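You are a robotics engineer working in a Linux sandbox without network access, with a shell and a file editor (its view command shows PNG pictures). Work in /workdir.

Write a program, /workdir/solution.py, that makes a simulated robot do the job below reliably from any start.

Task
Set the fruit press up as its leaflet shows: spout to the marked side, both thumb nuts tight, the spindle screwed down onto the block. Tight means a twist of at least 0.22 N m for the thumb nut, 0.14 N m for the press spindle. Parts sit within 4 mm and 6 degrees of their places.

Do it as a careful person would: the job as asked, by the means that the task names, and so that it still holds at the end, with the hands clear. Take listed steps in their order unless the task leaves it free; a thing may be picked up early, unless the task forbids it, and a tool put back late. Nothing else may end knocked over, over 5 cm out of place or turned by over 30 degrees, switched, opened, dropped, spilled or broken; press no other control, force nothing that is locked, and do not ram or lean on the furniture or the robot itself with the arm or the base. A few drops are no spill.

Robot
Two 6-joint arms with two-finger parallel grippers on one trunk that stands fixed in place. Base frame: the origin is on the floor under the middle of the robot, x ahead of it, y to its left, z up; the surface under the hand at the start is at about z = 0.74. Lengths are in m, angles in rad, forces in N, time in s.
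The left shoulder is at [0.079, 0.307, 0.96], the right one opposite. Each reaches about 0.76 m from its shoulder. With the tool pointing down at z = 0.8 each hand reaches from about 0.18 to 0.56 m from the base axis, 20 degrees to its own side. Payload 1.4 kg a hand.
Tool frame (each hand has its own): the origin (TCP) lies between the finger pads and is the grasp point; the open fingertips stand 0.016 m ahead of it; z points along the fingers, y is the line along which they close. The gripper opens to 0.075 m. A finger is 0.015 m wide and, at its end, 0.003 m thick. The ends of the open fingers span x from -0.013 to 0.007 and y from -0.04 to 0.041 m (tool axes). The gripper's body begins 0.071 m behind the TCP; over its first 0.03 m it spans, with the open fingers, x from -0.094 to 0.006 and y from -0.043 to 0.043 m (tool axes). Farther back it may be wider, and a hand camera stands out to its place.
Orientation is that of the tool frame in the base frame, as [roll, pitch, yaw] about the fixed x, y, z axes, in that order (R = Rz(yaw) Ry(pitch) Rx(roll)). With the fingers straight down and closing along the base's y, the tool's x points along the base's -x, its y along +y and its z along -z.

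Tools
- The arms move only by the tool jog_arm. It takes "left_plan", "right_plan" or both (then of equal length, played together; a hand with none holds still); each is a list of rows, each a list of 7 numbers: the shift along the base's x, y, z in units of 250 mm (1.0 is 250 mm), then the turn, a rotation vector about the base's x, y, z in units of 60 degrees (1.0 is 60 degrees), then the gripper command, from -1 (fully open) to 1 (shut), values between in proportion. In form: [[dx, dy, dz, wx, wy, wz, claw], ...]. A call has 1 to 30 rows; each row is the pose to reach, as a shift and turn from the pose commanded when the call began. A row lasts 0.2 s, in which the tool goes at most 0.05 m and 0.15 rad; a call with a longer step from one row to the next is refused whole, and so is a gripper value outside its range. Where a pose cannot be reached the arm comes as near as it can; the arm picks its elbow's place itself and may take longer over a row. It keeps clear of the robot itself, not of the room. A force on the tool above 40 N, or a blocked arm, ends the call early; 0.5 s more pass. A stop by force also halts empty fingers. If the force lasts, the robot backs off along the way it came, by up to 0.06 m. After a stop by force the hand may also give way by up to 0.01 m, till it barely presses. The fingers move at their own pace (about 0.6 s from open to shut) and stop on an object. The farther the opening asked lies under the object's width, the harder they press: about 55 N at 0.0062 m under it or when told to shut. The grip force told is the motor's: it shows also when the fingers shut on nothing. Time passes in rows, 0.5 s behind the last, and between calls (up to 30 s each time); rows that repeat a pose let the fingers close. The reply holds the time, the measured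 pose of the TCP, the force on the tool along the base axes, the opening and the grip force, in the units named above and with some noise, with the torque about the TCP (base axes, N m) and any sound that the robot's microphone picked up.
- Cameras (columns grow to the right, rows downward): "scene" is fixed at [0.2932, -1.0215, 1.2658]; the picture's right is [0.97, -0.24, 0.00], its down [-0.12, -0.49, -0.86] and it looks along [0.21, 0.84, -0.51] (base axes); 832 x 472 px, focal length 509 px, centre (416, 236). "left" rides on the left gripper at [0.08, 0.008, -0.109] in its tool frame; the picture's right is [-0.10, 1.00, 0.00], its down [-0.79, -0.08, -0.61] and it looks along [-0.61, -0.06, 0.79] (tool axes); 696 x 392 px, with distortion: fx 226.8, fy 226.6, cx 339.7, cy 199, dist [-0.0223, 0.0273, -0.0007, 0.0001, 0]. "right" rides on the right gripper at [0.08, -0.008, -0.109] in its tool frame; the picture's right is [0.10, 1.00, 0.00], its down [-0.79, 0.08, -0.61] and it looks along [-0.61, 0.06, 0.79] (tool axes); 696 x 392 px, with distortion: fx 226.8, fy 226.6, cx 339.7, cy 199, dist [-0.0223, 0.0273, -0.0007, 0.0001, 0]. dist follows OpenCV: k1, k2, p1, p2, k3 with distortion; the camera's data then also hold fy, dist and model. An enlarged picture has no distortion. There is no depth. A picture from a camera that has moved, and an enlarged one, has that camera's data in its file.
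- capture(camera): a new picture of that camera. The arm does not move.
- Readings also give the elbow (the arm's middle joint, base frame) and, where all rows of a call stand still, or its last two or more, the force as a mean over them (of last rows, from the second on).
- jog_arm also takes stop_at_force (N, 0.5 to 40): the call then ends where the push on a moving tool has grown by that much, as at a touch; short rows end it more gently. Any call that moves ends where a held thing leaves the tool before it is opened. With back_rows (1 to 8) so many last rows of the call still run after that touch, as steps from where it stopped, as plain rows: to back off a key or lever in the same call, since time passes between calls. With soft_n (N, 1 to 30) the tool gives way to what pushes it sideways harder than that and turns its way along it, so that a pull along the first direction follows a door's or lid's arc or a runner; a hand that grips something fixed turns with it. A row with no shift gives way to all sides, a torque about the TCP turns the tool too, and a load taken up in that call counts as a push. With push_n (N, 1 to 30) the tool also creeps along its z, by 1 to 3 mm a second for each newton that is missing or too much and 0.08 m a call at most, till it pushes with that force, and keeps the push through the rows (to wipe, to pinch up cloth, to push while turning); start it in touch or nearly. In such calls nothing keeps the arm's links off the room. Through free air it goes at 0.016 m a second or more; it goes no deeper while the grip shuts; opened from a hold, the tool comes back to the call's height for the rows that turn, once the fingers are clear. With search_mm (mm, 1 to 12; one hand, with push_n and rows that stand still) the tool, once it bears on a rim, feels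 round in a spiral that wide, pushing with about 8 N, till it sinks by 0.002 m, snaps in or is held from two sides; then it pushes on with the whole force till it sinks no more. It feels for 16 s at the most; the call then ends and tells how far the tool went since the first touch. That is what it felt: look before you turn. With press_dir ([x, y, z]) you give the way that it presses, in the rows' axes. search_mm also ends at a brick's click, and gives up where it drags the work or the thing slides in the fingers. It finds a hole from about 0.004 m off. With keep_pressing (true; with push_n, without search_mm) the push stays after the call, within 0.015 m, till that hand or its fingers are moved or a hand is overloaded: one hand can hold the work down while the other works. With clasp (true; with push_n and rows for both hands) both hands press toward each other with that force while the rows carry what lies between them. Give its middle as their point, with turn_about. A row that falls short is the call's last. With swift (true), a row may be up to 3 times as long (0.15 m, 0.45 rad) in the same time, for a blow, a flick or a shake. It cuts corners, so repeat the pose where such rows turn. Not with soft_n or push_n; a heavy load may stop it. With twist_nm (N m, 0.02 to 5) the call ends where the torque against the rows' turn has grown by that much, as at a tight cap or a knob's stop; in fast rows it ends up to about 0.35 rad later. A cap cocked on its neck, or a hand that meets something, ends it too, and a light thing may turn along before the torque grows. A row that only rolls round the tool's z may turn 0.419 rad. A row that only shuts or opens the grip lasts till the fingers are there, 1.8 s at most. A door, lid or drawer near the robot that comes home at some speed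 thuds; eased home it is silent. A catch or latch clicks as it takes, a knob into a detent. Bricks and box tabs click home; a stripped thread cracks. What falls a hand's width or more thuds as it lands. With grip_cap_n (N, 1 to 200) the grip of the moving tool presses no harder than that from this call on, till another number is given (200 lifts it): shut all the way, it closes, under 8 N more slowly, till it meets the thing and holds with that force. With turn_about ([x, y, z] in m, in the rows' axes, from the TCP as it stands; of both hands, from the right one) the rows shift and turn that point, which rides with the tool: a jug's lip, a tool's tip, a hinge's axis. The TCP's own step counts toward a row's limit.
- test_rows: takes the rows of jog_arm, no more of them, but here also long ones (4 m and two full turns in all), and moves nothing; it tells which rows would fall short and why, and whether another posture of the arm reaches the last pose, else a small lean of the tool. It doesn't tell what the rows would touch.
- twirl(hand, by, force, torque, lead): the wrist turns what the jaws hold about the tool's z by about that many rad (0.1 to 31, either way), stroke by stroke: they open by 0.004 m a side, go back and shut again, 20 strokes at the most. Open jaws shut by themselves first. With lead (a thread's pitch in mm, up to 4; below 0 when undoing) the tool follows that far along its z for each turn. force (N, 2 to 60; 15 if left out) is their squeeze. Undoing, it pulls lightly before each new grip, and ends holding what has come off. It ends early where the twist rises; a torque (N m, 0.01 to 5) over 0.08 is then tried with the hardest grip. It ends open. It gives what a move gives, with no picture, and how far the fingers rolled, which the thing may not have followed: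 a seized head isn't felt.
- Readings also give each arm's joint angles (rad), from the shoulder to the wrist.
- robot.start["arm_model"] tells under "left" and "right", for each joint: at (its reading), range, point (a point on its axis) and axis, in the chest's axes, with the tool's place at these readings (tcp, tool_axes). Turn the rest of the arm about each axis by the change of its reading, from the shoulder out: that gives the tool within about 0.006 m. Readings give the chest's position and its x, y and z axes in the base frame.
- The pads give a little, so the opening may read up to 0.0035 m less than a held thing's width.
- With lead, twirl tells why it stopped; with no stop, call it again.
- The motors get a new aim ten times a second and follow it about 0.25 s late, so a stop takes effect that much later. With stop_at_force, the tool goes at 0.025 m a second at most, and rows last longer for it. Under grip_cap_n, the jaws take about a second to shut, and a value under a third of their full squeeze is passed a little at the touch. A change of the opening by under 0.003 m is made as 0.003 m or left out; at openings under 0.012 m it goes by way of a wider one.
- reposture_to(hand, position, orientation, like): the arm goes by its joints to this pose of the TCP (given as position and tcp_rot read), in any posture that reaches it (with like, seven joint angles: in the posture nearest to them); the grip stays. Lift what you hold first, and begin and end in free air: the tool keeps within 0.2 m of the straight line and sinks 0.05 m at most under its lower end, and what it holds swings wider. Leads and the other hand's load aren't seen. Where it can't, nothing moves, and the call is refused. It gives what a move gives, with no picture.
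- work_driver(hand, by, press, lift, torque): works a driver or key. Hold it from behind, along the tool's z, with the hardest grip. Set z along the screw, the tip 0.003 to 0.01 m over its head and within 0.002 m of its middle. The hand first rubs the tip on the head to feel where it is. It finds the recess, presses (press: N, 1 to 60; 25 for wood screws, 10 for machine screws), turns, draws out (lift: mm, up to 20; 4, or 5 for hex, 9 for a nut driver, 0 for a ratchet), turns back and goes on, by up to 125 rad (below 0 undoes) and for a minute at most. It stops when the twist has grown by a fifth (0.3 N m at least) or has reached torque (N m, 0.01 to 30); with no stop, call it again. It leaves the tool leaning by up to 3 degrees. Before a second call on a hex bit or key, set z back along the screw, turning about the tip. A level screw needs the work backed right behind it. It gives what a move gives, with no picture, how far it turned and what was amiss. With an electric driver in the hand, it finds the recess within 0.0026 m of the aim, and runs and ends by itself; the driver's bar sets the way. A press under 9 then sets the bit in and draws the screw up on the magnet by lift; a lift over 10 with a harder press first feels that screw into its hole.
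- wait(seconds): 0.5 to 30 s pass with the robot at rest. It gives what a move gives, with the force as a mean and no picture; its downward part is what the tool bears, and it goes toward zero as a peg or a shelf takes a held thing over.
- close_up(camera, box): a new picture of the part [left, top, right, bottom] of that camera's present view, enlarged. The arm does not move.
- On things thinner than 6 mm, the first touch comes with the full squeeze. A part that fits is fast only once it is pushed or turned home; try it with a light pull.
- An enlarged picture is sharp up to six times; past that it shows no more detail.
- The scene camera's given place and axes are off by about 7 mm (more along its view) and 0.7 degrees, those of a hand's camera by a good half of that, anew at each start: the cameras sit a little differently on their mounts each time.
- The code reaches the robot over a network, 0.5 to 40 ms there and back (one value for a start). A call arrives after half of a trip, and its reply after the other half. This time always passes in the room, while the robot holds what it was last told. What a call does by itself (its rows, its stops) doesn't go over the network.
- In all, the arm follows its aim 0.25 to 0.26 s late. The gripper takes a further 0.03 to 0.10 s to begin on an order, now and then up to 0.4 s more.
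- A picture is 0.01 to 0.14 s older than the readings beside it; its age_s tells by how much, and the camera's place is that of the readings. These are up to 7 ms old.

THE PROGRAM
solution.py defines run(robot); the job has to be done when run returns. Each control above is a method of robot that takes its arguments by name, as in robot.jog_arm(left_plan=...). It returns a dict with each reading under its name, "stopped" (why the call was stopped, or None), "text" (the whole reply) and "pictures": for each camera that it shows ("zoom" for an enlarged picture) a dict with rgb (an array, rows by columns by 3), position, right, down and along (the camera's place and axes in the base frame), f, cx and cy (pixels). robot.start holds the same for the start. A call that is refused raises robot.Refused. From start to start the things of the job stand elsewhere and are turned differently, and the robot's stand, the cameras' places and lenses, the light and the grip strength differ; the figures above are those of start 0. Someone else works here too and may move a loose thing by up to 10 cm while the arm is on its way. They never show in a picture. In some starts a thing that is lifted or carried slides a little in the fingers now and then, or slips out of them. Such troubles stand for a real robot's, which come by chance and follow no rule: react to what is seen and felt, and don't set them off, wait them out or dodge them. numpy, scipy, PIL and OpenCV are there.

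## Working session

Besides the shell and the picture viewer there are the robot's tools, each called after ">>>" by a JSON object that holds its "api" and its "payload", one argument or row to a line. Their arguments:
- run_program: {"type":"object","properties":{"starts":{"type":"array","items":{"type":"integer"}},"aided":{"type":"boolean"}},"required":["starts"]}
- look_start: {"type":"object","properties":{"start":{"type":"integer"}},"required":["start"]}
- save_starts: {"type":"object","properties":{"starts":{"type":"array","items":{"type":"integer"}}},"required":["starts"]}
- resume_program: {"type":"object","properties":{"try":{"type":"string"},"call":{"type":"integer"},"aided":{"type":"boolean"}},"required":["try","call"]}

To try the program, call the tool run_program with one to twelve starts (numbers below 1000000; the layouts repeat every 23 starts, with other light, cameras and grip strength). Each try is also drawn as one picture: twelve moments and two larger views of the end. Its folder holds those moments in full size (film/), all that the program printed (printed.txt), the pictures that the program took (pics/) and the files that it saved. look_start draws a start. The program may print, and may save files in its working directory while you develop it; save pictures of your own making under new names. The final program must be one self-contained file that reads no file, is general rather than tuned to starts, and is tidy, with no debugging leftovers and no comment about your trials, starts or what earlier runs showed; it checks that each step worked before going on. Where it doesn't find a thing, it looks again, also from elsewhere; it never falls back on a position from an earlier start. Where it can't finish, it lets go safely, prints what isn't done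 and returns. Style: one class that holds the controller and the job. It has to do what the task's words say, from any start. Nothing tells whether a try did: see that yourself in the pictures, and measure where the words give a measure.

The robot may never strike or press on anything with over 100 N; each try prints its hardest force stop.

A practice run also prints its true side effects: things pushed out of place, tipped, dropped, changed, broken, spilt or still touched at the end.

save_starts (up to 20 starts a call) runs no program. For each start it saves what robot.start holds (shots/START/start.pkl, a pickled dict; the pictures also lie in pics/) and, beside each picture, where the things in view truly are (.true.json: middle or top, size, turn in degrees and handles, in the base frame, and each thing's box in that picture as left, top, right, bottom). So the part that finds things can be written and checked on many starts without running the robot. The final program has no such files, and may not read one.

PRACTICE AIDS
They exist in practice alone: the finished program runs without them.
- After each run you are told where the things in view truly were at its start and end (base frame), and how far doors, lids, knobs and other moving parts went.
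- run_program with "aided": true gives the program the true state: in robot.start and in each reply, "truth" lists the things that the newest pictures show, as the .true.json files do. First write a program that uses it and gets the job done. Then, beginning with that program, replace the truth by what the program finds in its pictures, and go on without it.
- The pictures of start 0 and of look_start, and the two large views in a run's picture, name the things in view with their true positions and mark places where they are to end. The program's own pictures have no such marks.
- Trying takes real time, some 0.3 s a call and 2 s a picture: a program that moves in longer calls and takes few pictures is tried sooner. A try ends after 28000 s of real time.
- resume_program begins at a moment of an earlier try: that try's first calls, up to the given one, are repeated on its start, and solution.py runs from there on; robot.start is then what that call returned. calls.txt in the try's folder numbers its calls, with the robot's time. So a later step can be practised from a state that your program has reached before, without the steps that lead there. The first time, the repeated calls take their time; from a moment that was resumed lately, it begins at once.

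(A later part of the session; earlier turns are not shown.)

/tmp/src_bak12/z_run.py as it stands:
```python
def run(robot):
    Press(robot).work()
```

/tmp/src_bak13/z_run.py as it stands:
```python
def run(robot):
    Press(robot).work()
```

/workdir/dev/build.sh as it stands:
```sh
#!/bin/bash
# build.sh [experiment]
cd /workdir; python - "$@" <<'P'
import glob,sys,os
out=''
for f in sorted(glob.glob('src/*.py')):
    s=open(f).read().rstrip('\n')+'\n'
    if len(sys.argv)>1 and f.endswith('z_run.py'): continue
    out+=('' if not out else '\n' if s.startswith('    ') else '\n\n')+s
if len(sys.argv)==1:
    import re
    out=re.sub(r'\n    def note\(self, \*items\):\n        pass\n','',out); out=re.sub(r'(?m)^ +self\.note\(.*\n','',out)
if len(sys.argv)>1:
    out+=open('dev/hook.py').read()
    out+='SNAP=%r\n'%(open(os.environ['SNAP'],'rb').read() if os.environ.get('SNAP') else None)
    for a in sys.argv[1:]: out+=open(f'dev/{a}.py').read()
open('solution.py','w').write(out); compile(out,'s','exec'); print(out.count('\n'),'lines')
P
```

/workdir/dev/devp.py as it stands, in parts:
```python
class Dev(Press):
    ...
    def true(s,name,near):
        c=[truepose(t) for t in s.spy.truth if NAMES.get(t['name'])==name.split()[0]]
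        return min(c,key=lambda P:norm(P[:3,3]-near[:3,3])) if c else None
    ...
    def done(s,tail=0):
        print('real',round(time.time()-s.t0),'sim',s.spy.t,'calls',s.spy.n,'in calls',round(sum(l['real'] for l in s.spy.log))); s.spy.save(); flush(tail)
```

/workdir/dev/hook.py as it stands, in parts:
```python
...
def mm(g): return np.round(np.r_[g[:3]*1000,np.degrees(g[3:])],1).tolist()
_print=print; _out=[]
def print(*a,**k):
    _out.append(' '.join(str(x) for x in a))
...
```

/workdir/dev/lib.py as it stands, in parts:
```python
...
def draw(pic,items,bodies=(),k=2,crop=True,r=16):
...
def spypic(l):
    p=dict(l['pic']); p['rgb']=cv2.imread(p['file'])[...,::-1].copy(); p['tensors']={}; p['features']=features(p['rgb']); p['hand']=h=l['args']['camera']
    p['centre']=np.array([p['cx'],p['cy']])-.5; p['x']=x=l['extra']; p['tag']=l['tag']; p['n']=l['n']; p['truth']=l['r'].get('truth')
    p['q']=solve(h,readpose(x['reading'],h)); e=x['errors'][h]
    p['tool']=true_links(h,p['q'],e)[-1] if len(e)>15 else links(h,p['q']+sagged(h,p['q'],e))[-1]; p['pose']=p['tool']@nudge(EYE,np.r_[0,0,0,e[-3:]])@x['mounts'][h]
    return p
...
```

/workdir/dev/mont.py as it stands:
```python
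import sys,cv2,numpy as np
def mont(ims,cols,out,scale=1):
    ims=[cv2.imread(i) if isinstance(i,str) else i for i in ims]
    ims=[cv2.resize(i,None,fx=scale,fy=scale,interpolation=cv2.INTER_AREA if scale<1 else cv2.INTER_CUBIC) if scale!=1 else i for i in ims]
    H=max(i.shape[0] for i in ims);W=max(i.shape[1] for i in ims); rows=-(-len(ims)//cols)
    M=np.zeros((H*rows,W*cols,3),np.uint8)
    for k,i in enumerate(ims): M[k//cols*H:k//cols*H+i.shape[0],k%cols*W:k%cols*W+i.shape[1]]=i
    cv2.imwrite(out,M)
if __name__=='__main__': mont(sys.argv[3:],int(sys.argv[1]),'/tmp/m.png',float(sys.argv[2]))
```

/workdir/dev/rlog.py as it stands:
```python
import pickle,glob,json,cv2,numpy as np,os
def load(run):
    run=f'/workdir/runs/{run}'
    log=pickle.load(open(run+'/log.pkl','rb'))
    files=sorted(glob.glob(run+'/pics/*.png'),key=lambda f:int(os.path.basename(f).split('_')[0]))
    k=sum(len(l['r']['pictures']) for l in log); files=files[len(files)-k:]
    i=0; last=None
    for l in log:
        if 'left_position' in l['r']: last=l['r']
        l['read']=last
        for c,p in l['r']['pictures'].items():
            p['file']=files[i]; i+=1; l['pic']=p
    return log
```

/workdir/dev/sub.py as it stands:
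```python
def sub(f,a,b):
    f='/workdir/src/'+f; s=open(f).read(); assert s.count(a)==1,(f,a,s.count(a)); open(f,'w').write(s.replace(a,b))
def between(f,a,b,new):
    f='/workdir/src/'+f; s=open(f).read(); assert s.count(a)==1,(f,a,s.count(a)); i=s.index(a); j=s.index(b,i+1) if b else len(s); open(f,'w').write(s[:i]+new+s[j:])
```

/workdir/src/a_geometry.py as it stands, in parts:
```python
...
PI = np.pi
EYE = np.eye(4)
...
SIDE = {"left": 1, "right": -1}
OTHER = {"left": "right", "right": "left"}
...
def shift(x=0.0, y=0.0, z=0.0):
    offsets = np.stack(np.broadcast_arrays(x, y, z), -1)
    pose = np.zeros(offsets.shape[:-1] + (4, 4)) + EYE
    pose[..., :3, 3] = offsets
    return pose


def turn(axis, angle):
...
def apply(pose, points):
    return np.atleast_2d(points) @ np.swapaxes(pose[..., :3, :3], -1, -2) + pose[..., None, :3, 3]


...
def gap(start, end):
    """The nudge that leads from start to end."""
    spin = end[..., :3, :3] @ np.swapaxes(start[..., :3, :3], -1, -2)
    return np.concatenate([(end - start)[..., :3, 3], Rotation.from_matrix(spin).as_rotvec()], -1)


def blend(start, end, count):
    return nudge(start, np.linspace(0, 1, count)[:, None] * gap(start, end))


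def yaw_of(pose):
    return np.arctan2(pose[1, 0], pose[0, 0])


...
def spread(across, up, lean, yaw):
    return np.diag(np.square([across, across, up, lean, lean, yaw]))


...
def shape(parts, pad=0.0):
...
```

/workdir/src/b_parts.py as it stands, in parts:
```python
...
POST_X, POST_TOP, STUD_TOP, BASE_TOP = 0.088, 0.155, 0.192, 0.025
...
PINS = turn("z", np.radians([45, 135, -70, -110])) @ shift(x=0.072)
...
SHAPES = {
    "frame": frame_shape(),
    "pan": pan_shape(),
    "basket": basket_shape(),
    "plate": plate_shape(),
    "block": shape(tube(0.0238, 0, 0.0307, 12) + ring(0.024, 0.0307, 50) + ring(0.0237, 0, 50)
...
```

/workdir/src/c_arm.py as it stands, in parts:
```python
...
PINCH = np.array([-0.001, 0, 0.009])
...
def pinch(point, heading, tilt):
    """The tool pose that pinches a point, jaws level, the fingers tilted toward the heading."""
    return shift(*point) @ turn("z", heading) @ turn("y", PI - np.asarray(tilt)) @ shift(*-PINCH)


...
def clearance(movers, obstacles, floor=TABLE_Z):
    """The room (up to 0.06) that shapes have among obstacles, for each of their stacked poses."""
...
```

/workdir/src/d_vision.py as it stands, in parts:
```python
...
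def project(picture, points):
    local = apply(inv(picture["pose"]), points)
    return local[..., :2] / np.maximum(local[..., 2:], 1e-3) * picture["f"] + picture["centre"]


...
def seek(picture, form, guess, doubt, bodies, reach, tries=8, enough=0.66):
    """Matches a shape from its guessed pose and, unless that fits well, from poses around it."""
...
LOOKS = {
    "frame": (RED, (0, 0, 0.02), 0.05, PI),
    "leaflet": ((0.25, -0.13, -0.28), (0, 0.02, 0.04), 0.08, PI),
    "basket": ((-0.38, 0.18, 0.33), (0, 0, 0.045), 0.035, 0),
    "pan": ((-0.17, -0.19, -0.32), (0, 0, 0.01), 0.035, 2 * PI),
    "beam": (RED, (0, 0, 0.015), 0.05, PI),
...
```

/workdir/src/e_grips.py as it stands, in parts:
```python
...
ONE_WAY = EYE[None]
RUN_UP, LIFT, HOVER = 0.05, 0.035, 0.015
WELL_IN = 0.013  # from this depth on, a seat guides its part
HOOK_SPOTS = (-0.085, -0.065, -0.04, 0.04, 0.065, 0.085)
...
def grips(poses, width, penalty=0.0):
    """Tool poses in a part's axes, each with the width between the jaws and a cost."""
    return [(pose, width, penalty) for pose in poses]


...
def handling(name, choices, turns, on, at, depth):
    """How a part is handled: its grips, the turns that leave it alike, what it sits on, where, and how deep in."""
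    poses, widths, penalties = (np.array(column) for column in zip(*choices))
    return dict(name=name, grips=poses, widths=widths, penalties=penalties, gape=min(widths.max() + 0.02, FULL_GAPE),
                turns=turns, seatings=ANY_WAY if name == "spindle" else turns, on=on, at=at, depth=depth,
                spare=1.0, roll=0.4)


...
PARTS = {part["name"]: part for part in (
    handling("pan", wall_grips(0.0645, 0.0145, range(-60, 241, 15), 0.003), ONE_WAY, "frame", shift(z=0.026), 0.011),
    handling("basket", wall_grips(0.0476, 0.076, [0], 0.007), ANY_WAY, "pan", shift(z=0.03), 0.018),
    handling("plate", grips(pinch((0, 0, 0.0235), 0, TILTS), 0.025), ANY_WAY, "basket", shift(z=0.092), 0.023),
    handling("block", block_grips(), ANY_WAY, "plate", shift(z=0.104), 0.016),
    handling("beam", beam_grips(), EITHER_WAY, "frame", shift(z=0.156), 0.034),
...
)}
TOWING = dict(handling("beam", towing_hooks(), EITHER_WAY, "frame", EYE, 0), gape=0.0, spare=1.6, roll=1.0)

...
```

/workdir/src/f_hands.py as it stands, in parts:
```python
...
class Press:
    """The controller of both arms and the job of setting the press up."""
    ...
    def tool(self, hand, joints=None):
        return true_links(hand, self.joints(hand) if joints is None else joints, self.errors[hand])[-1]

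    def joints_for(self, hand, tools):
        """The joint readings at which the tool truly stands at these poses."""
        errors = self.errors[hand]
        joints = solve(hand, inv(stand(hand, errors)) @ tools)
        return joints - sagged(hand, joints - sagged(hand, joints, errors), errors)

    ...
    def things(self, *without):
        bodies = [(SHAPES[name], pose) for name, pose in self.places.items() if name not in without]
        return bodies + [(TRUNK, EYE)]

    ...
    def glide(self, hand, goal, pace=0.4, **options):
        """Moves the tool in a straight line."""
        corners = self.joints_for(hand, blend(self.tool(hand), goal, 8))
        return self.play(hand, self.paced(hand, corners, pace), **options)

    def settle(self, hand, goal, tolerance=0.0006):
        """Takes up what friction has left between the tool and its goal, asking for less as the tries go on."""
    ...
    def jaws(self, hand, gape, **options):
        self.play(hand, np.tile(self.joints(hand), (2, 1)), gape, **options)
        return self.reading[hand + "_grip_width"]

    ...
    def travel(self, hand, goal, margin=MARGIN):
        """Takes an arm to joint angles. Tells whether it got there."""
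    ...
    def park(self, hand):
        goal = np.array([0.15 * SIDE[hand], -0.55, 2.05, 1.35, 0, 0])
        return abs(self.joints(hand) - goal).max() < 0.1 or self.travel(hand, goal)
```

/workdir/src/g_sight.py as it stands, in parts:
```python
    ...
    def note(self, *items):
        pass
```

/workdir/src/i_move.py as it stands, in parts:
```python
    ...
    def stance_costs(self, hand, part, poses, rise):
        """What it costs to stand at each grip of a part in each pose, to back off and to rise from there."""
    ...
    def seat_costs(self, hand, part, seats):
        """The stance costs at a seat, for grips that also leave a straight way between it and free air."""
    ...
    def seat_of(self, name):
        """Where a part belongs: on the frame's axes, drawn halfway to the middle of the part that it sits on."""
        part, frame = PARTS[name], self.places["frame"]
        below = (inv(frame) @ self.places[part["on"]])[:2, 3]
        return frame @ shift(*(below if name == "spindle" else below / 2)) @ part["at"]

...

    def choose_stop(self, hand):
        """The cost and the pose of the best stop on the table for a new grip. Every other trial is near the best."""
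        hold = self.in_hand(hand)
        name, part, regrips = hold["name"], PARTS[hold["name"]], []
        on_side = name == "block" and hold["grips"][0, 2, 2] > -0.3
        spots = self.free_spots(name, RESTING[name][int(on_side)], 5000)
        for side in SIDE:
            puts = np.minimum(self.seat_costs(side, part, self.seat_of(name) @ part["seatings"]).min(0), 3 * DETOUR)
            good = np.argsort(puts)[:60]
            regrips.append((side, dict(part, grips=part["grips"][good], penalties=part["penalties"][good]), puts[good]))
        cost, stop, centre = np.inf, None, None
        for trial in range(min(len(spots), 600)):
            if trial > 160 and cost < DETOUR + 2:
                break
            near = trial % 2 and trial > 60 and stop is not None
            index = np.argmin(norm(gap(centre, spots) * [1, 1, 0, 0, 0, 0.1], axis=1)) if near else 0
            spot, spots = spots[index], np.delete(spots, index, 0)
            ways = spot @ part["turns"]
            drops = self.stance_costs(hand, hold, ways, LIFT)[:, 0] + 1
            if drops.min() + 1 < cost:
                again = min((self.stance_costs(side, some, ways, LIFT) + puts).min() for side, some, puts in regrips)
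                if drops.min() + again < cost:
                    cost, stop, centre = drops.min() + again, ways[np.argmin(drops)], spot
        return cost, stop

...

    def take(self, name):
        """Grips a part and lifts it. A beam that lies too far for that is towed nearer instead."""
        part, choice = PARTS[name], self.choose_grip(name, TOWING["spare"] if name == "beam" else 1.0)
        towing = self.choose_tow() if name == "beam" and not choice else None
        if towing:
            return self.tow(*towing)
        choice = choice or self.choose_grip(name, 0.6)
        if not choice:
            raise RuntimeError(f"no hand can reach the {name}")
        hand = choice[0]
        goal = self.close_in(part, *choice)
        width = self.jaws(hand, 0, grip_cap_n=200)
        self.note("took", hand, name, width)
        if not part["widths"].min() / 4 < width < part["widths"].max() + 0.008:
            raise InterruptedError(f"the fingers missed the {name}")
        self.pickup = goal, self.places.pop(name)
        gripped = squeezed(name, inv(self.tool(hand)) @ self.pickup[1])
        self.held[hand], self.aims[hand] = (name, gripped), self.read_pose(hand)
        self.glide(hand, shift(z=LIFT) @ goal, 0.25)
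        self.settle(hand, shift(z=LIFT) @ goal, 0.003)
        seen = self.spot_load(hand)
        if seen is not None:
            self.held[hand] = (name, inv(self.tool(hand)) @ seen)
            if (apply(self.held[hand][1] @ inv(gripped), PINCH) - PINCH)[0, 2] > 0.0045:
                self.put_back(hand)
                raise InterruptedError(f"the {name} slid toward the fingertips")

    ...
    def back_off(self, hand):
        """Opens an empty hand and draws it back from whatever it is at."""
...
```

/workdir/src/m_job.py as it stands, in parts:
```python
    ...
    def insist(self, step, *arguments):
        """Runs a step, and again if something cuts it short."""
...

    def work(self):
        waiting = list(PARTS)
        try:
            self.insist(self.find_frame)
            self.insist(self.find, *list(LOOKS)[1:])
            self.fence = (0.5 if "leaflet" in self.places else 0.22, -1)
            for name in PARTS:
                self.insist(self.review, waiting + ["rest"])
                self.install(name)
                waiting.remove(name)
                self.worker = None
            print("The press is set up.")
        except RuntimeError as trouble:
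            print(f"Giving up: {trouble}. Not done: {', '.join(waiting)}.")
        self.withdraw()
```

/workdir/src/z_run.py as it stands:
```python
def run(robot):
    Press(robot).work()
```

```bash
cd /workdir; ls runs/040_start157 runs/040_start157/film | head -40; cat start0/pics/000_scene.json | head -c 600; ls shots/19 shots/19/pics; python -c "
import json;d=json.load(open('shots/19/pics/000_scene.true.json'));print(json.dumps(d)[:1500])"
```

```text
runs/040_start157:
calls.txt
dev.txt
film
film.png
log.pkl
pics
printed.txt
solution.py

runs/040_start157/film:
00_0s.png
01_42s.png
02_82s.png
03_121s.png
04_175s.png
05_250s.png
06_311s.png
07_427s.png
08_600s.png
09_738s.png
10_865s.png
11_971s.png
{"position": [0.2932, -1.0215, 1.2658], "right": [0.9706, -0.2409, 0.0], "down": [-0.122, -0.4916, -0.8622], "along": [0.2077, 0.8368, -0.5065], "f": 509.3, "cx": 416.0, "cy": 236.0, "age_s": 0.029}shots/19:
pics
start.pkl

shots/19/pics:
000_left.json
000_left.png
000_left.true.json
000_right.json
000_right.png
000_right.true.json
000_scene.json
000_scene.png
000_scene.true.json
{"time_s": 0.0, "things": [{"name": "juice pan", "centre": [0.514, 0.3, 0.751], "size": [0.132, 0.164, 0.022], "yaw": -63.0, "tilt": 0, "foot_top_z": [0.74, 0.762], "box": [362, 246, 405, 263]}, {"name": "slatted press basket", "centre": [0.667, -0.15, 0.782], "size": [0.105, 0.102, 0.085], "yaw": -179.0, "tilt": 0, "foot_top_z": [0.74, 0.825], "box": [503, 247, 544, 288]}, {"name": "pressing plate", "centre": [0.5, 0.531, 0.754], "size": [0.084, 0.082, 0.028], "yaw": -180.0, "tilt": 0, "foot_top_z": [0.74, 0.768], "box": [327, 237, 343, 248]}, {"name": "packing block", "centre": [0.355, 0.08, 0.756], "size": [0.048, 0.047, 0.032], "yaw": 135.0, "tilt": 0, "foot_top_z": [0.74, 0.772], "box":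 [367, 268, 384, 276]}, {"name": "cross beam", "centre": [0.607, -0.339, 0.751], "size": [0.216, 0.036, 0.022], "yaw": 122.0, "tilt": 0, "foot_top_z": [0.74, 0.762], "box": [515, 288, 611, 312]}, {"name": "thumb nut", "centre": [0.474, -0.19, 0.793], "size": [0.034, 0.034, 0.022], "yaw": -111.0, "tilt": 0, "foot_top_z": [0.782, 0.804], "box": [470, 271, 485, 283]}, {"name": "thumb nut", "centre": [0.456, -0.236, 0.793], "size": [0.034, 0.034, 0.022], "yaw": -111.0, "tilt": 0, "foot_top_z": [0.782, 0.804], "box": [477, 276, 492, 288]}, {"name": "press spindle", "centre": [0.32, -0.334, 0.748], "size": [0.058, 0.021, 0.096], "yaw": 113.0, "tilt": 85, "foot_top_z": [0.734, 0.763], "box": [454, 311, 488, 333]}, {"name": "spindle rest", "centre": [0.454, -0.241, 0.761], "size": [0.15, 0.05, 0.0
```

View /workdir/start0/pics/000_scene.png

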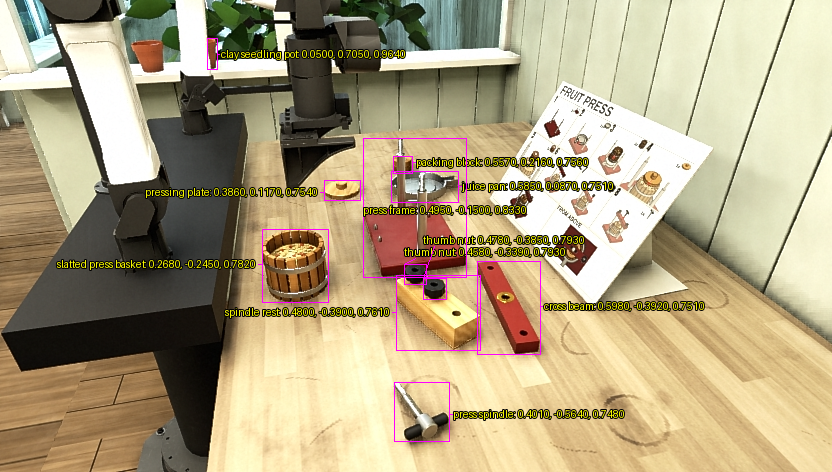

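```bash
cd /workdir; cat src/h_find.py; grep -n "def pinch" -A12 src/a_geometry.py src/c_arm.py; sed -n 75,149p src/c_arm.py
```

```text
    # Finding.

    def spots(self, hand, picture, name):
        """Points over the table at which a picture shows a patch of a thing's colour."""
        tone, anchor, size, _ = LOOKS[name]
        eye, ground = picture["pose"][:3, 3], apply(self.bench, TABLE_MAP.reshape(-1, 3))
        for support, top in (("frame", BASE_TOP), ("rest", 0.0414)):
            if support in self.places and support != name:
                ground[distance(SHAPES[support], apply(inv(self.places[support]), ground) + [0, 0, 0.01]) < 0, 2] += top
        points = ground + [0, 0, apply(RESTING[name][0], anchor)[0, 2]]
        behind = eye + (points - eye) * ((ground[:, 2:] + 0.007 - eye[2]) / (points[:, 2:] - eye[2]))
        pixels = project(picture, points)
        seen = in_view(picture, pixels)
        seen[seen] = ~blocked(self.screens(hand, name), eye, behind[seen], 0.005)
        if seen.sum() < 300:
            return []
        colours = sample(picture["features"], pixels.reshape(*TABLE_MAP.shape[:2], 2))
        seen, points = seen.reshape(colours.shape[:2]), points.reshape(colours.shape)
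        return [points[cell] for cell in patches(colours - np.median(colours[seen], 0), seen, tone, size / CELL)]

    def fits_in(self, name, pose, *without):
        """Whether a thing could be at a pose: on the press or not inside another; the leaflet behind the press."""
        local = inv(self.bench) @ pose
        if name == "leaflet" and (abs(yaw_of(local)) > 0.6 or norm(local[:2, 3] - (0, 0.2)) > 0.24):
            return False
        return local[2, 3] > 0.1 or clearance([(SHAPES[name], pose)], self.things(name, *without), 0) > -0.009

    def claim(self, name, pose, score):
        """Takes a thing to stand at a pose, unless a better match is in the way. Worse ones in the way are dropped."""
        rivals = [other for other in self.scores if other in self.places and other != name]
        worse = [other for other in rivals if self.scores[other] < score]
        if self.fits_in(name, pose, *worse):
            self.places[name], self.scores[name] = pose, score
            for other in worse:
                if not self.fits_in(other, self.places[other]):
                    del self.places[other]
                    self.scores[other] = LIKELY

    def scan(self, hand, names):
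        """Looks for things in all that a hand's camera sees from where it is."""
        overview = self.picture(hand)
        for name in names:
            form, reach, bodies = SHAPES[name], 0.015 + 1.3 * LOOKS[name][2], self.screens(hand, name)
            for point in self.spots(hand, overview, name)[:3]:
                picture = self.picture(hand, point, 1.2 * form["radius"] + reach)
                doubt = spread(reach, 0.005, 0.05 if name == "spindle" else 0.01, 0.2)
                fits = [recognise(picture, form, standing(name, point, rest), doubt, bodies, reach)
                        for rest in RESTING[name][:None if name in self.lost else 1]]
                pose, _, score = max(fits, key=lambda fit: fit[2])
                share = shown(picture, form, pose, bodies)
                self.note("scan", hand, name, point, pose, score, share)
                if score > self.scores[name] and share > (0.45 if score > 0.85 else 0.55):
                    self.claim(name, pose, score)
                if self.scores[name] > SURE:
                    break

    def spot_frame(self, hand):
        """Looks for the frame with a camera that may point well off its readings. Tells whether it was seen."""
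        for point in self.spots(hand, self.picture(hand), "frame")[:2]:
            picture = self.picture(hand, point + [0, 0, 0.05], 0.2)
            eye = picture["pose"][:3, 3]
            guesses = []
            for error in np.linspace(-0.2, 0.2, 7):
                tip = nudge(shift(*eye), np.r_[0, 0, 0, error * unit(np.cross(point - eye, (0, 0, 1)))]) @ shift(*-eye)
                ray = apply(tip, point)[0] - eye
                guesses.extend(inv(tip) @ standing("frame", eye + ray * (point - eye)[2] / min(ray[2], -0.05), EYE))
            bodies, doubt = self.screens(hand, "frame"), spread(0.05, 0.05, 0.06, 0.1)
            seen, covariance, score = recognise(picture, SHAPES["frame"], guesses, doubt, bodies, 0.06, 10)
            share = shown(picture, SHAPES["frame"], seen, bodies)
            self.note("scan", hand, "frame", point, seen, score, share)
            if score > 0.6 and share > 0.7:
                self.places.setdefault("frame", shift(*seen[:2, 3], TABLE_Z) @ turn("z", yaw_of(seen)))
                self.add_sight(hand, picture, seen, covariance)
                return True
        return False

    def lookouts(self, hands=SIDE):
        """Takes the hands from one high outlook over the table to the next."""
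        for base, lift, elbow in LOOKOUTS:
            for hand in hands:
                joints = np.array([base * SIDE[hand], lift, elbow, 1.5, 0, 0])
                if clearance(self.arm(hand, joints), self.obstacles(hand)) > 0.025 and self.travel(hand, joints):
                    yield hand

    def nearer_first(self, pose):
        return sorted(SIDE, key=lambda hand: norm((pose - shoulder(hand))[:2, 3]))

    def tour(self, poses):
        """Takes a hand's camera close to each of these places on the table."""
        for pose in poses:
            for hand in self.nearer_first(pose):
                self.park(OTHER[hand])
                if self.view(hand, "pan", shift(*pose[:2, 3], TABLE_Z)):
                    yield hand

    def inspect(self, name, lean=0.006):
        """Takes a close look at a thing, from elsewhere if need be, and forgets its place unless it is there."""
        eyes = []
        near, far = self.nearer_first(self.places[name])
        for hand in (near, near, far):
            self.park(OTHER[hand])
            if self.view(hand, name, self.places[name], eyes):
                eyes.append(self.camera(hand)[:3, 3])
                if self.look(hand, name, 0.025, lean, True) and self.fits_in(name, self.places[name]):
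                    return True
        self.lost[name] = self.places.pop(name)
        return False

    def find(self, *names):
        """Looks for things: where they were, from the outlooks, and from close by all over the table."""
        for hand in SIDE:
            self.park(hand)
        fence, self.fence = self.fence, (self.fence[0], TALLEST)
        grid = self.bench @ shift(*np.mgrid[-0.5:0.51:0.2, -0.2:0.25:0.22].reshape(2, -1))
        last = [self.lost[name] for name in names if name in self.lost and name not in self.places]
        try:
            for viewpoints in (self.tour(last), self.lookouts(), self.tour(grid), self.lookouts()):
                missing = [name for name in names if name not in self.places]
                if not missing:
                    break
                self.scores = dict.fromkeys(missing, LIKELY)
                for hand in viewpoints:
                    self.scan(hand, [name for name in missing if self.scores[name] <= SURE])
                    if min(self.scores.values()) > SURE:
                        break
                for name in missing:
                    if name in self.places and name != "leaflet":
                        self.inspect(name)
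        finally:
            self.fence = fence

    def review(self, names):
        """Checks from above that loose things still stand where they did, and finds those that don't."""
        unseen = [name for name in names if name in self.places]
        for hand in SIDE:
            self.park(hand)
        for _, hand in zip(range(4), self.lookouts()):
            for name in list(unseen):
                form, pose, bodies = SHAPES[name], self.places[name], self.screens(hand, name)
                camera = dict(self.lenses[hand], pose=self.camera(hand))
                camera["centre"] = np.array([camera["cx"], camera["cy"]])
                if shown(camera, form, pose, bodies) > 0.6:
                    picture = self.close_look(hand, name, pose, 0.02)
                    score = seek(picture, form, pose, spread(0.008, 0.004, 0.01, 0.03), bodies, 0.02, 3, 0.5)[2]
                    self.note("review", hand, name, score)
                    if convincing(name, score):
                        unseen.remove(name)
            if not unseen:
                break
        for name in unseen:
            self.inspect(name)
        missing = [name for name in names if name not in self.places]
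        if missing:
            self.find(*missing)

    def find_frame(self):
        """Finds the frame and its marked side, and learns the arms' errors from it."""
        for hand in SIDE:
            self.park(hand)
        for hand in SIDE:
            for _ in self.lookouts([hand]):
                self.find_fingers(hand)
                if self.spot_frame(hand):
                    break
            else:
                raise RuntimeError("the press frame is not to be seen")
            self.park(hand)
        self.fence = (0.22, TALLEST)
        for hand in SIDE:
            self.learn_arm(hand)
        if max(self.letterings, default=1) < 0.12:
            self.places["frame"] = self.bench @ turn("z", PI)
        self.note("letters", np.round(self.letterings, 2))
src/c_arm.py:100:def pinch(point, heading, tilt):
src/c_arm.py-101-    """The tool pose that pinches a point, jaws level, the fingers tilted toward the heading."""
src/c_arm.py-102-    return shift(*point) @ turn("z", heading) @ turn("y", PI - np.asarray(tilt)) @ shift(*-PINCH)
src/c_arm.py-103-
src/c_arm.py-104-
src/c_arm.py-105-def sagged(hand, joints, errors):
src/c_arm.py-106-    """By how much the joints stand off their readings: zero errors, and sag under the hand's weight."""
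src/c_arm.py-107-    return errors[:6] + errors[6:12] * levers(links(hand, joints))
src/c_arm.py-108-
src/c_arm.py-109-
src/c_arm.py-110-def stand(hand, errors):
src/c_arm.py-111-    return nudge(shoulder(hand), errors[12:18]) @ inv(shoulder(hand))
src/c_arm.py-112-
    base = np.arctan2(wrist[..., 1], wrist[..., 0])
    axes = turn("z", -base) @ tool
    pitch = np.arctan2(axes[..., 0, 2], axes[..., 2, 2]) % (2 * PI)
    out = np.hypot(wrist[..., 0], wrist[..., 1]) - 0.02 - 0.074 * np.sin(pitch)
    up = wrist[..., 2] - 0.074 * np.cos(pitch)
    upper, fore = 0.264, np.hypot(0.06, 0.245)
    bend = np.arccos(np.clip((out ** 2 + up ** 2 - upper ** 2 - fore ** 2) / (2 * upper * fore), -1, 1))
    lift = np.arctan2(out, up) - np.arctan2(fore * np.sin(bend), upper + fore * np.cos(bend))
    elbow = bend + STRAIGHT
    return np.stack([base, lift, elbow, pitch - lift - elbow, -np.arcsin(np.clip(axes[..., 1, 2], -1, 1)),
                     np.arctan2(axes[..., 1, 0], axes[..., 1, 1])], -1)


def slack(joints):
    """How far an arm is from its joints' ends and from being stretched, where it can't be steered."""
    return np.minimum(np.minimum(joints - LOWEST, HIGHEST - joints).min(-1), 0.45 * (joints[..., 2] - STRAIGHT) ** 2)


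def levers(frames):
    """The lever of the hand's weight about each joint."""
    weight = apply(frames[5], (0, 0, 0.04))[..., 0, :]
    return np.stack([-np.cross(frame[..., :3, "xyz".index(axis)], weight - frame[..., :3, 3])[..., 2]
                     for frame, (axis, _) in zip(frames, LINKS)], -1)


def pinch(point, heading, tilt):
    """The tool pose that pinches a point, jaws level, the fingers tilted toward the heading."""
    return shift(*point) @ turn("z", heading) @ turn("y", PI - np.asarray(tilt)) @ shift(*-PINCH)


def sagged(hand, joints, errors):
    """By how much the joints stand off their readings: zero errors, and sag under the hand's weight."""
    return errors[:6] + errors[6:12] * levers(links(hand, joints))


def stand(hand, errors):
    return nudge(shoulder(hand), errors[12:18]) @ inv(shoulder(hand))


def true_links(hand, joints, errors):
    """The frames of the joints and of the tool where they truly are at these readings."""
    return stand(hand, errors) @ np.array(links(hand, joints + sagged(hand, joints, errors)))


def clearance(movers, obstacles, floor=TABLE_Z):
    """The room (up to 0.06) that shapes have among obstacles, for each of their stacked poses."""
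    points = np.concatenate([apply(poses, form["balls"][:, :3]) for form, poses in movers], -2)
    radii = np.concatenate([form["balls"][:, 3] for form, _ in movers])
    room = np.minimum(points[..., 2] - floor, 0.06 + radii)
    squares = np.einsum("...i,...i", points, points)
    for form, pose in obstacles:
        middle = apply(pose, form["middle"])[0]
        near = squares - 2 * points @ middle + middle @ middle < (form["radius"] + 0.06 + radii) ** 2
        if near.any():
            room[near] = np.minimum(room[near], distance(form, apply(inv(pose), points[near])))
    return (room - radii).min(-1)


def lazy_path(lengths, passable):
    """The shortest way from node 0 to node 1 whose edges are all passable, or None."""
    checked = set()
    while True:
        total, previous = dijkstra(csr_matrix(lengths), indices=1, return_predecessors=True)
        if np.isinf(total[0]):
            return None
        path = [0]
        while path[-1] != 1:
            path.append(previous[path[-1]])
        fresh = [edge for edge in zip(path, path[1:]) if edge not in checked]
        barred = [edge for edge in fresh if not passable(*edge)]
        if not barred:
            return path
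        checked.update(fresh)
        for a, b in barred:
            lengths[a, b] = lengths[b, a] = 0
```

```bash
cd /workdir/dev; sed -n 60,100p lib.py; cat k5.py; grep -n "sight" ../runs/040_start157/dev.txt | head -20
```

```text
exec(open('/workdir/dev/hook.py').read().split('_print=print')[0])
import types
def restore(run,n=None):
    L=load(run); st=int(run.split('start')[1])
    l=[l for l in L if l['extra'] and (n is None or l['n']<=n)][-1]; x=l['extra']
    start=dict(x['reading']); start['pictures']={h:dict(json.load(open(f'/workdir/runs/{run}/pics/000_{h}.json')),rgb=np.zeros((392,696,3))) for h in SIDE}
    P=Press(types.SimpleNamespace(start=start)); P.places=dict(x['places']); P.errors=dict(x['errors']); P.mounts=dict(x['mounts']); P.held=dict(x['held'])
    P.gape={h:start[h+'_grip_width'] for h in SIDE}
    return P,L
from lib import *
ims=[]
for a in sys.argv[1:]:
    run,n=a.split(':'); L=load(run)
    l=[l for l in L if l['n']==int(n)][0]; p=spypic(l); nm,g,po,sc=l['fit']
    im=draw(p,[(SHAPES[nm],po)],k=2,crop=True,r=20); ims.append(im)
h=min(i.shape[0] for i in ims); im=np.hstack([cv2.resize(i,(int(i.shape[1]*h/i.shape[0]),h)) for i in ims]); cv2.imwrite('/tmp/k3.png',im); print(im.shape)
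3:[14 24s] sight left 0.7168 [2.3, -1.5, 1.8, -0.1, 0.1, -0.2]
4:[16 28s] sight left 0.7349 [3.5, 0.1, 1.6, -0.1, 0.0, 0.2]
5:[18 34s] sight left 0.7766 [0.7, 0.5, 0.6, -0.2, 0.5, -0.1]
6:[20 37s] sight left 0.7191 [1.0, 0.8, 0.5, -0.1, 0.5, 0.3]
7:[22 42s] sight left 0.7299 [-0.5, -0.2, 0.2, -0.1, 0.1, 0.2]
8:[25 49s] sight right 0.726 [-0.1, 2.4, -2.5, 0.0, 0.2, 0.3]
9:[27 53s] sight right 0.7884 [1.1, 3.0, 0.2, 0.3, -0.3, 0.2]
10:[29 58s] sight right 0.7511 [4.8, -1.8, 0.5, -0.0, -0.2, -0.3]
11:[31 60s] sight right 0.7855 [1.1, 0.5, 0.9, -0.0, 0.1, 0.1]
12:[33 66s] sight right 0.7983 [-0.2, 0.1, 0.9, -0.1, 0.1, -0.1]
```

```bash
cd /workdir/dev; cat > k6.py <<'P'
from lib import *
ims=[]
for a in sys.argv[1:]:
    run,n=a.split(':'); L=load(run)
    l=[l for l in L if l['n']==int(n)][0]; p=spypic(l); F=p['x']['places']['frame']
    F=seek(p,SHAPES['frame'],F,spread(.005,.005,.015,.015),[],.02,8)[0]
    k=4; im=cv2.resize(np.ascontiguousarray(p['rgb'][...,::-1]),None,fx=k,fy=k,interpolation=cv2.INTER_CUBIC); allp=[]
    for pin in PINS[2:]:
        t=np.linspace(0,2*PI,12,endpoint=False)
        for z in (BASE_TOP,BASE_TOP+.012):
            uv=(project(p,apply(F@pin,np.c_[.0035*np.cos(t),.0035*np.sin(t),0*t+z]))+.5)*k-.5; allp.append(uv)
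            for q in uv: cv2.circle(im,(int(q[0]*16),int(q[1]*16)),16,(255,255,0),-1,cv2.LINE_AA,4)
    c=np.vstack(allp).mean(0).astype(int); ims.append(im[max(c[1]-130,0):c[1]+130,max(c[0]-200,0):c[0]+200])
h=min(i.shape[0] for i in ims); im=np.hstack([i[:h] for i in ims]); cv2.imwrite('/tmp/k3.png',im); print(im.shape)
P
python k6.py 040_start157:18 040_start157:27 040_start157:33
```

```text
(260, 1200, 3)
```

View /tmp/k3.png

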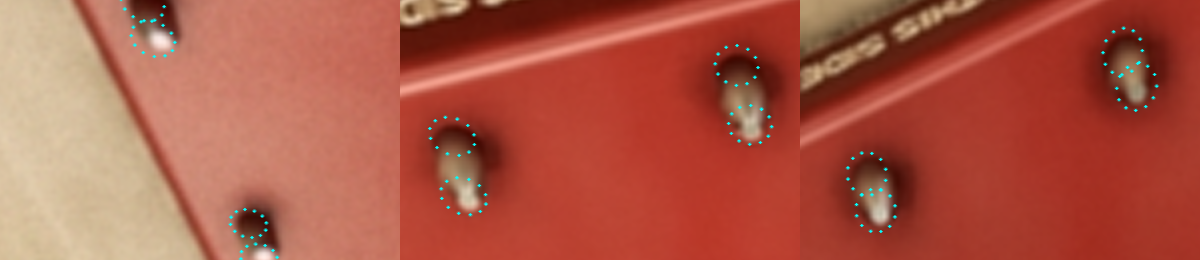

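```bash
cd /workdir/dev; python - <<'P'
from sub import *
sub('e_grips.py','''TOWING = dict(''','''POST_GRIPS = pinch((0, 0, 0.07), np.radians([[60], [75], [90], [105], [120]]), np.radians([60, 65])).reshape(-1, 4, 4)
DRAWING = handling("frame", grips([*shift(-POST_X) @ POST_GRIPS, *shift(POST_X) @ POST_GRIPS], 0.025), ONE_WAY, "frame",
                   EYE, 0)
TOWING = dict(''')
sub('e_grips.py','''WELL_IN =''','''DRAW = 0.035  # how far a post is drawn where the frame stands at the end of the arms' reach
WELL_IN =''')
sub('i_move.py','''    def choose_stop(self, hand):''','''    def choose_draw(self):
        """The hand and tool pose to draw the frame nearer with, if the beam's seat is hard to reach and there is room."""
        part, options = PARTS["beam"], []
        puts = [self.seat_costs(hand, part, self.seat_of("beam") @ part["seatings"]) for hand in SIDE]
        if np.min(puts, (0, 1))[part["penalties"] < 0.15].min() < 2.5:
            return None
        ends = self.bench @ shift(y=[0, -DRAW])
        for hand in SIDE:
            for cost, grip in zip(self.stance_costs(hand, DRAWING, ends, 0.01).max(0), DRAWING["grips"]):
                post = shift(apply(grip, PINCH)[0, 0])
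                swept = ends[1] @ post @ turn("z", np.array([0, -0.5, -1]) * DRAW / (2 * post[0, 3])) @ inv(post)
                if np.isfinite(cost) and clearance([(SHAPES["frame"], swept)], self.things("frame"), 0).min() > 0.005:
                    options.append((cost, hand, ends[0] @ grip))
        self.note("draws", len(options), min((o[:2] for o in options), default=None))
        return min(options, key=lambda option: option[0])[1:] if options else None

    def choose_stop(self, hand):''')
sub('i_move.py','''    def take(self, name):''','''    def draw(self, hand, goal):
        """Grips a post of the bare frame and draws it nearer, as far as it follows."""
        pull = shift(*-DRAW * self.bench[:3, 1])
        self.park(OTHER[hand])
        self.worker, self.gape[hand] = hand, DRAWING["gape"]
        if not self.travel(hand, self.joints_for(hand, goal @ shift(z=-RUN_UP))):
            return
        try:
            self.glide(hand, goal, 0.3)
            self.settle(hand, goal, 0.002)
            if not 0.01 < self.jaws(hand, 0, grip_cap_n=200) < 0.022:
                raise InterruptedError("the fingers missed the post")
            for step in blend(goal, pull @ goal, 9)[1:]:
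                self.glide(hand, step, 0.2)
                self.note("drawn", 1000 * gap(goal, self.tool(hand))[:3], self.reading[hand + "_contact_force"])
        except InterruptedError as mishap:
            print(f"Leaving the frame where it is: {mishap}")
        self.places["frame"] = shift(*(self.tool(hand) - goal)[:2, 3]) @ self.bench
        self.back_off(hand)
        self.park(hand)

    def take(self, name):''')
P
sed -n 1,60p ../src/a_geometry.py; cat e10.py
```

```text
"""Sets the fruit press up: pan, basket, plate, block, beam, thumb nuts, spindle.

The hand cameras find each part by matching its outline. The press frame serves as the
reference that corrects the arms' readings. One hand works while the other one watches.
Poses are 4 x 4 matrices in the base frame; a part's origin is the middle of its foot.
"""
from itertools import product

import cv2
import numpy as np
from numpy.linalg import inv, norm
from scipy.optimize import least_squares
from scipy.sparse import csr_matrix
from scipy.sparse.csgraph import dijkstra
from scipy.spatial import ConvexHull
from scipy.spatial.transform import Rotation

PI = np.pi
EYE = np.eye(4)
TABLE_Z = 0.74
SIDE = {"left": 1, "right": -1}
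OTHER = {"left": "right", "right": "left"}


# Poses. All of these also take stacks of poses.

def shift(x=0.0, y=0.0, z=0.0):
    offsets = np.stack(np.broadcast_arrays(x, y, z), -1)
    pose = np.zeros(offsets.shape[:-1] + (4, 4)) + EYE
    pose[..., :3, 3] = offsets
    return pose


def turn(axis, angle):
    i, j = {"x": (1, 2), "y": (2, 0), "z": (0, 1)}[axis]
    pose = np.zeros(np.shape(angle) + (4, 4)) + EYE
    pose[..., i, i] = pose[..., j, j] = np.cos(angle)
    pose[..., j, i] = np.sin(angle)
    pose[..., i, j] = -np.sin(angle)
    return pose


def rigid(rotation, position):
    pose = shift(*np.moveaxis(np.asarray(position, float), -1, 0))
    pose[..., :3, :3] = rotation
    return pose


def apply(pose, points):
    return np.atleast_2d(points) @ np.swapaxes(pose[..., :3, :3], -1, -2) + pose[..., None, :3, 3]


def nudge(pose, delta):
    """The pose shifted by delta[:3] and turned about its own origin by delta[3:]."""
    spin = Rotation.from_rotvec(delta[..., 3:]).as_matrix()
    return rigid(spin @ pose[..., :3, :3], pose[..., :3, 3] + delta[..., :3])


def gap(start, end):
    """The nudge that leads from start to end."""
def run(robot):
    p=Dev(robot); inst=p.install
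    def install(n):
        print('INSTALL',n); inst(n); flush()
    p.install=install
    try: p.work()
    except Exception: print(traceback.format_exc())
    finally:
        for l in _out:
            if l.startswith(('Trying','Giving','Traceback','The press','While')): _print(l[:150] if l[:5]!='Trace' else l[-300:])
        p.done(1)
```

```bash
cd /workdir/dev; python - <<'P'
from sub import *
between('i_move.py','''    def draw(self, hand, goal):''','''    def take(self, name):''','''    def draw(self, hand, goal):
        """Grips a post of the bare frame and draws it nearer, as far as it follows."""
        self.gape[hand] = DRAWING["gape"]
        try:
            self.park(OTHER[hand])
            if not self.travel(hand, self.joints_for(hand, goal @ shift(z=-RUN_UP))):
                raise InterruptedError("no way to the post")
            self.glide(hand, goal, 0.3)
            self.settle(hand, goal, 0.002)
            if not 0.01 < self.jaws(hand, 0, grip_cap_n=200) < 0.022:
                raise InterruptedError("the fingers missed the post")
            for pulled in np.outer(np.linspace(0, DRAW, 9)[1:], -self.bench[:3, 1]):
                self.glide(hand, shift(*pulled) @ goal, 0.2)
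                self.places["frame"] = shift(*(self.tool(hand) - goal)[:2, 3]) @ self.bench
                self.note("drawn", mm(gap(goal, self.tool(hand))), self.reading[hand + "_contact_force"], self.reading[hand + "_grip_width"])
        except InterruptedError as mishap:
            print(f"Leaving the frame where it is: {mishap}")
        self.insist(self.back_off, hand)
        self.insist(self.park, hand)

''')
sub('m_job.py','''    def work(self):''','''    def survey(self):
        """Finds the frame and then all other things, from scratch."""
        self.places, self.lost, self.sights, self.letterings = {}, {}, [], []
        self.fence = (0.25, STUD_TOP)
        self.insist(self.find_frame)
        self.insist(self.find, *list(LOOKS)[1:])
        self.fence = (0.5 if "leaflet" in self.places else 0.22, -1)

    def work(self):''')
sub('m_job.py','''            self.insist(self.find_frame)
            self.insist(self.find, *list(LOOKS)[1:])
            self.fence = (0.5 if "leaflet" in self.places else 0.22, -1)
            for name''','''            self.survey()
            drawing = self.choose_draw()
            if drawing:
                self.draw(*drawing)
                self.survey()
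            for name''')
P
cat > t31.py <<'P'
from lib import *
import types
seen=set()
for f in sorted(glob.glob('../runs/03[789]_start*')+glob.glob('../runs/040_start*'))[::-1]:
    r=f.split('/')[-1]; st=int(r.split('start')[1])
    if st%23 in seen and st%23 not in (8,12,17,19): continue
    try: L=load(r); l=[l for l in L if l.get('extra') and len(l['extra']['places'])>=11][0]
    except Exception: continue
    seen.add(st%23)
    start=pickle.load(open(f'../shots/0/start.pkl','rb')); P=Press(types.SimpleNamespace(start=start)); P.errors=l['extra']['errors']; P.places=dict(l['extra']['places']); P.bench=P.places['frame']
    part=PARTS['beam']; puts=[P.seat_costs(h,part,P.seat_of('beam')@part['seatings']) for h in SIDE]; c=np.min(puts,(0,1))[part['penalties']<.15].min()
    P.note=lambda *a: print('  ',a)
    d=P.choose_draw()
    print(r,st%23,P.bench[:2,3],round(c,1),'room',[(n,round(float(clearance([(SHAPES['frame'],P.bench@shift(y=-DRAW))],[(SHAPES[n],p)],0)),3)) for n,p in P.places.items() if n!='frame' and clearance([(SHAPES['frame'],P.bench@shift(y=-DRAW))],[(SHAPES[n],p)],0)<.03],d and (d[0],apply(inv(P.bench)@d[1],PINCH)[0],np.round(P.joints_for(*d),2)))
P
OMP_NUM_THREADS=1 python t31.py
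```

```text
   ('draws', 31, (np.float64(0.45094569630921055), 'right'))
040_start157 19 [0.5459 0.0475] inf room [] ('right', array([0.088, 0.   , 0.07 ]), array([ 0.65,  0.71,  1.88, -0.44,  0.54,  0.38]))
   ('draws', 36, (np.float64(0.4242549457980292), 'right'))
040_start155 17 [ 0.5475 -0.0509] 5.1 room [] ('right', array([-0.088, -0.   ,  0.07 ]), array([ 0.61,  0.82,  1.72, -0.42,  0.05,  0.09]))
040_start152 14 [ 0.4942 -0.0513] 1.0 room [] None
040_start150 12 [ 0.4923 -0.2518] 1.1 room [('basket', 0.013)] None
040_start149 11 [0.4942 0.0026] 1.0 room [] None
040_start147 9 [ 0.4937 -0.146 ] 1.1 room [] None
040_start146 8 [ 0.4933 -0.2526] 1.5 room [('spindle', 0.015)] None
040_start144 6 [ 0.4913 -0.1562] 0.9 room [] None
040_start141 3 [0.4916 0.0523] 1.0 room [] None
040_start140 2 [0.4938 0.0019] 1.0 room [('block', 0.014)] None
040_start139 1 [ 0.4909 -0.1022] 0.9 room [] None
040_start138 0 [ 0.4932 -0.1484] 1.0 room [] None
039_start99 7 [ 0.4939 -0.0533] 0.9 room [] None
039_start97 5 [0.3856 0.3845] 0.7 room [] None
039_start81 12 [ 0.4949 -0.2475] 1.1 room [('basket', 0.013)] None
   ('draws', 36, (np.float64(0.4246503629287605), 'right'))
039_start63 17 [ 0.5475 -0.0507] 5.2 room [] ('right', array([-0.088,  0.   ,  0.07 ]), array([ 0.61,  0.81,  1.73, -0.42,  0.05,  0.09]))
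039_start128 13 [ 0.4939 -0.0973] 1.0 room [] None
039_start119 4 [ 0.4923 -0.0987] 0.9 room [] None
039_start107 15 [ 0.494  -0.1013] 0.9 room [] None
039_start102 10 [ 0.4931 -0.1488] 0.9 room [] None
   ('draws', 31, (np.float64(0.450765548590777), 'right'))
038_start88 19 [0.5455 0.0478] inf room [] ('right', array([0.088, 0.   , 0.07 ]), array([ 0.65,  0.71,  1.88, -0.45,  0.53,  0.38]))
038_start87 18 [ 0.4951 -0.0533] 1.0 room [] None
   ('draws', 36, (np.float64(0.4237502754733704), 'right'))
038_start63 17 [ 0.5482 -0.0512] 5.1 room [] ('right', array([-0.088,  0.   ,  0.07 ]), array([ 0.61,  0.82,  1.72, -0.42,  0.04,  0.09]))
   ('draws', 36, (np.float64(0.42484995778278906), 'right'))
037_start86 17 [ 0.5466 -0.0504] 5.2 room [] ('right', array([-0.088,  0.   ,  0.07 ]), array([ 0.61,  0.81,  1.73, -0.42,  0.04,  0.1 ]))
037_start81 12 [ 0.495  -0.2477] 1.1 room [('basket', 0.014)] None
   ('draws', 36, (np.float64(0.4243113376490626), 'right'))
037_start63 17 [ 0.5477 -0.0503] 5.2 room [] ('right', array([-0.088,  0.   ,  0.07 ]), array([ 0.61,  0.82,  1.72, -0.42,  0.05,  0.08]))
037_start58 12 [ 0.4944 -0.248 ] 1.1 room [('basket', 0.012)] None
037_start104 12 [ 0.4944 -0.2477] 1.1 room [('basket', 0.013)] None
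```

```bash
cd /workdir/dev; cat > e18.py <<'P'
def run(robot):
    p=Dev(robot)
    try:
        p.survey(); d=p.choose_draw(); print('BEFORE',p.bench[:2,3],np.degrees(yaw_of(p.bench)))
        if d: p.draw(*d); p.survey()
        print('AFTER',p.bench[:2,3],np.degrees(yaw_of(p.places['frame'])),[(t['centre'],t['yaw']) for t in p.spy.truth if t['name']=='press frame'],len(p.places))
        part=PARTS['beam']; print('AFTER',[np.round(p.seat_costs(h,part,p.seat_of('beam')@part['seatings'])[:,part['penalties']<.15].min(),2) for h in SIDE])
    except Exception: print(traceback.format_exc())
    finally:
        for l in _out:
            if any(k in l for k in('draw','BEFORE','AFTER','Trying','Leaving','text','stopped','Trace')): _print(l[:150] if l[:5]!='Trace' else l[-400:])
        p.done(1)
P
cd ..; dev/build.sh devp e18
```

```text
2099 lines
```

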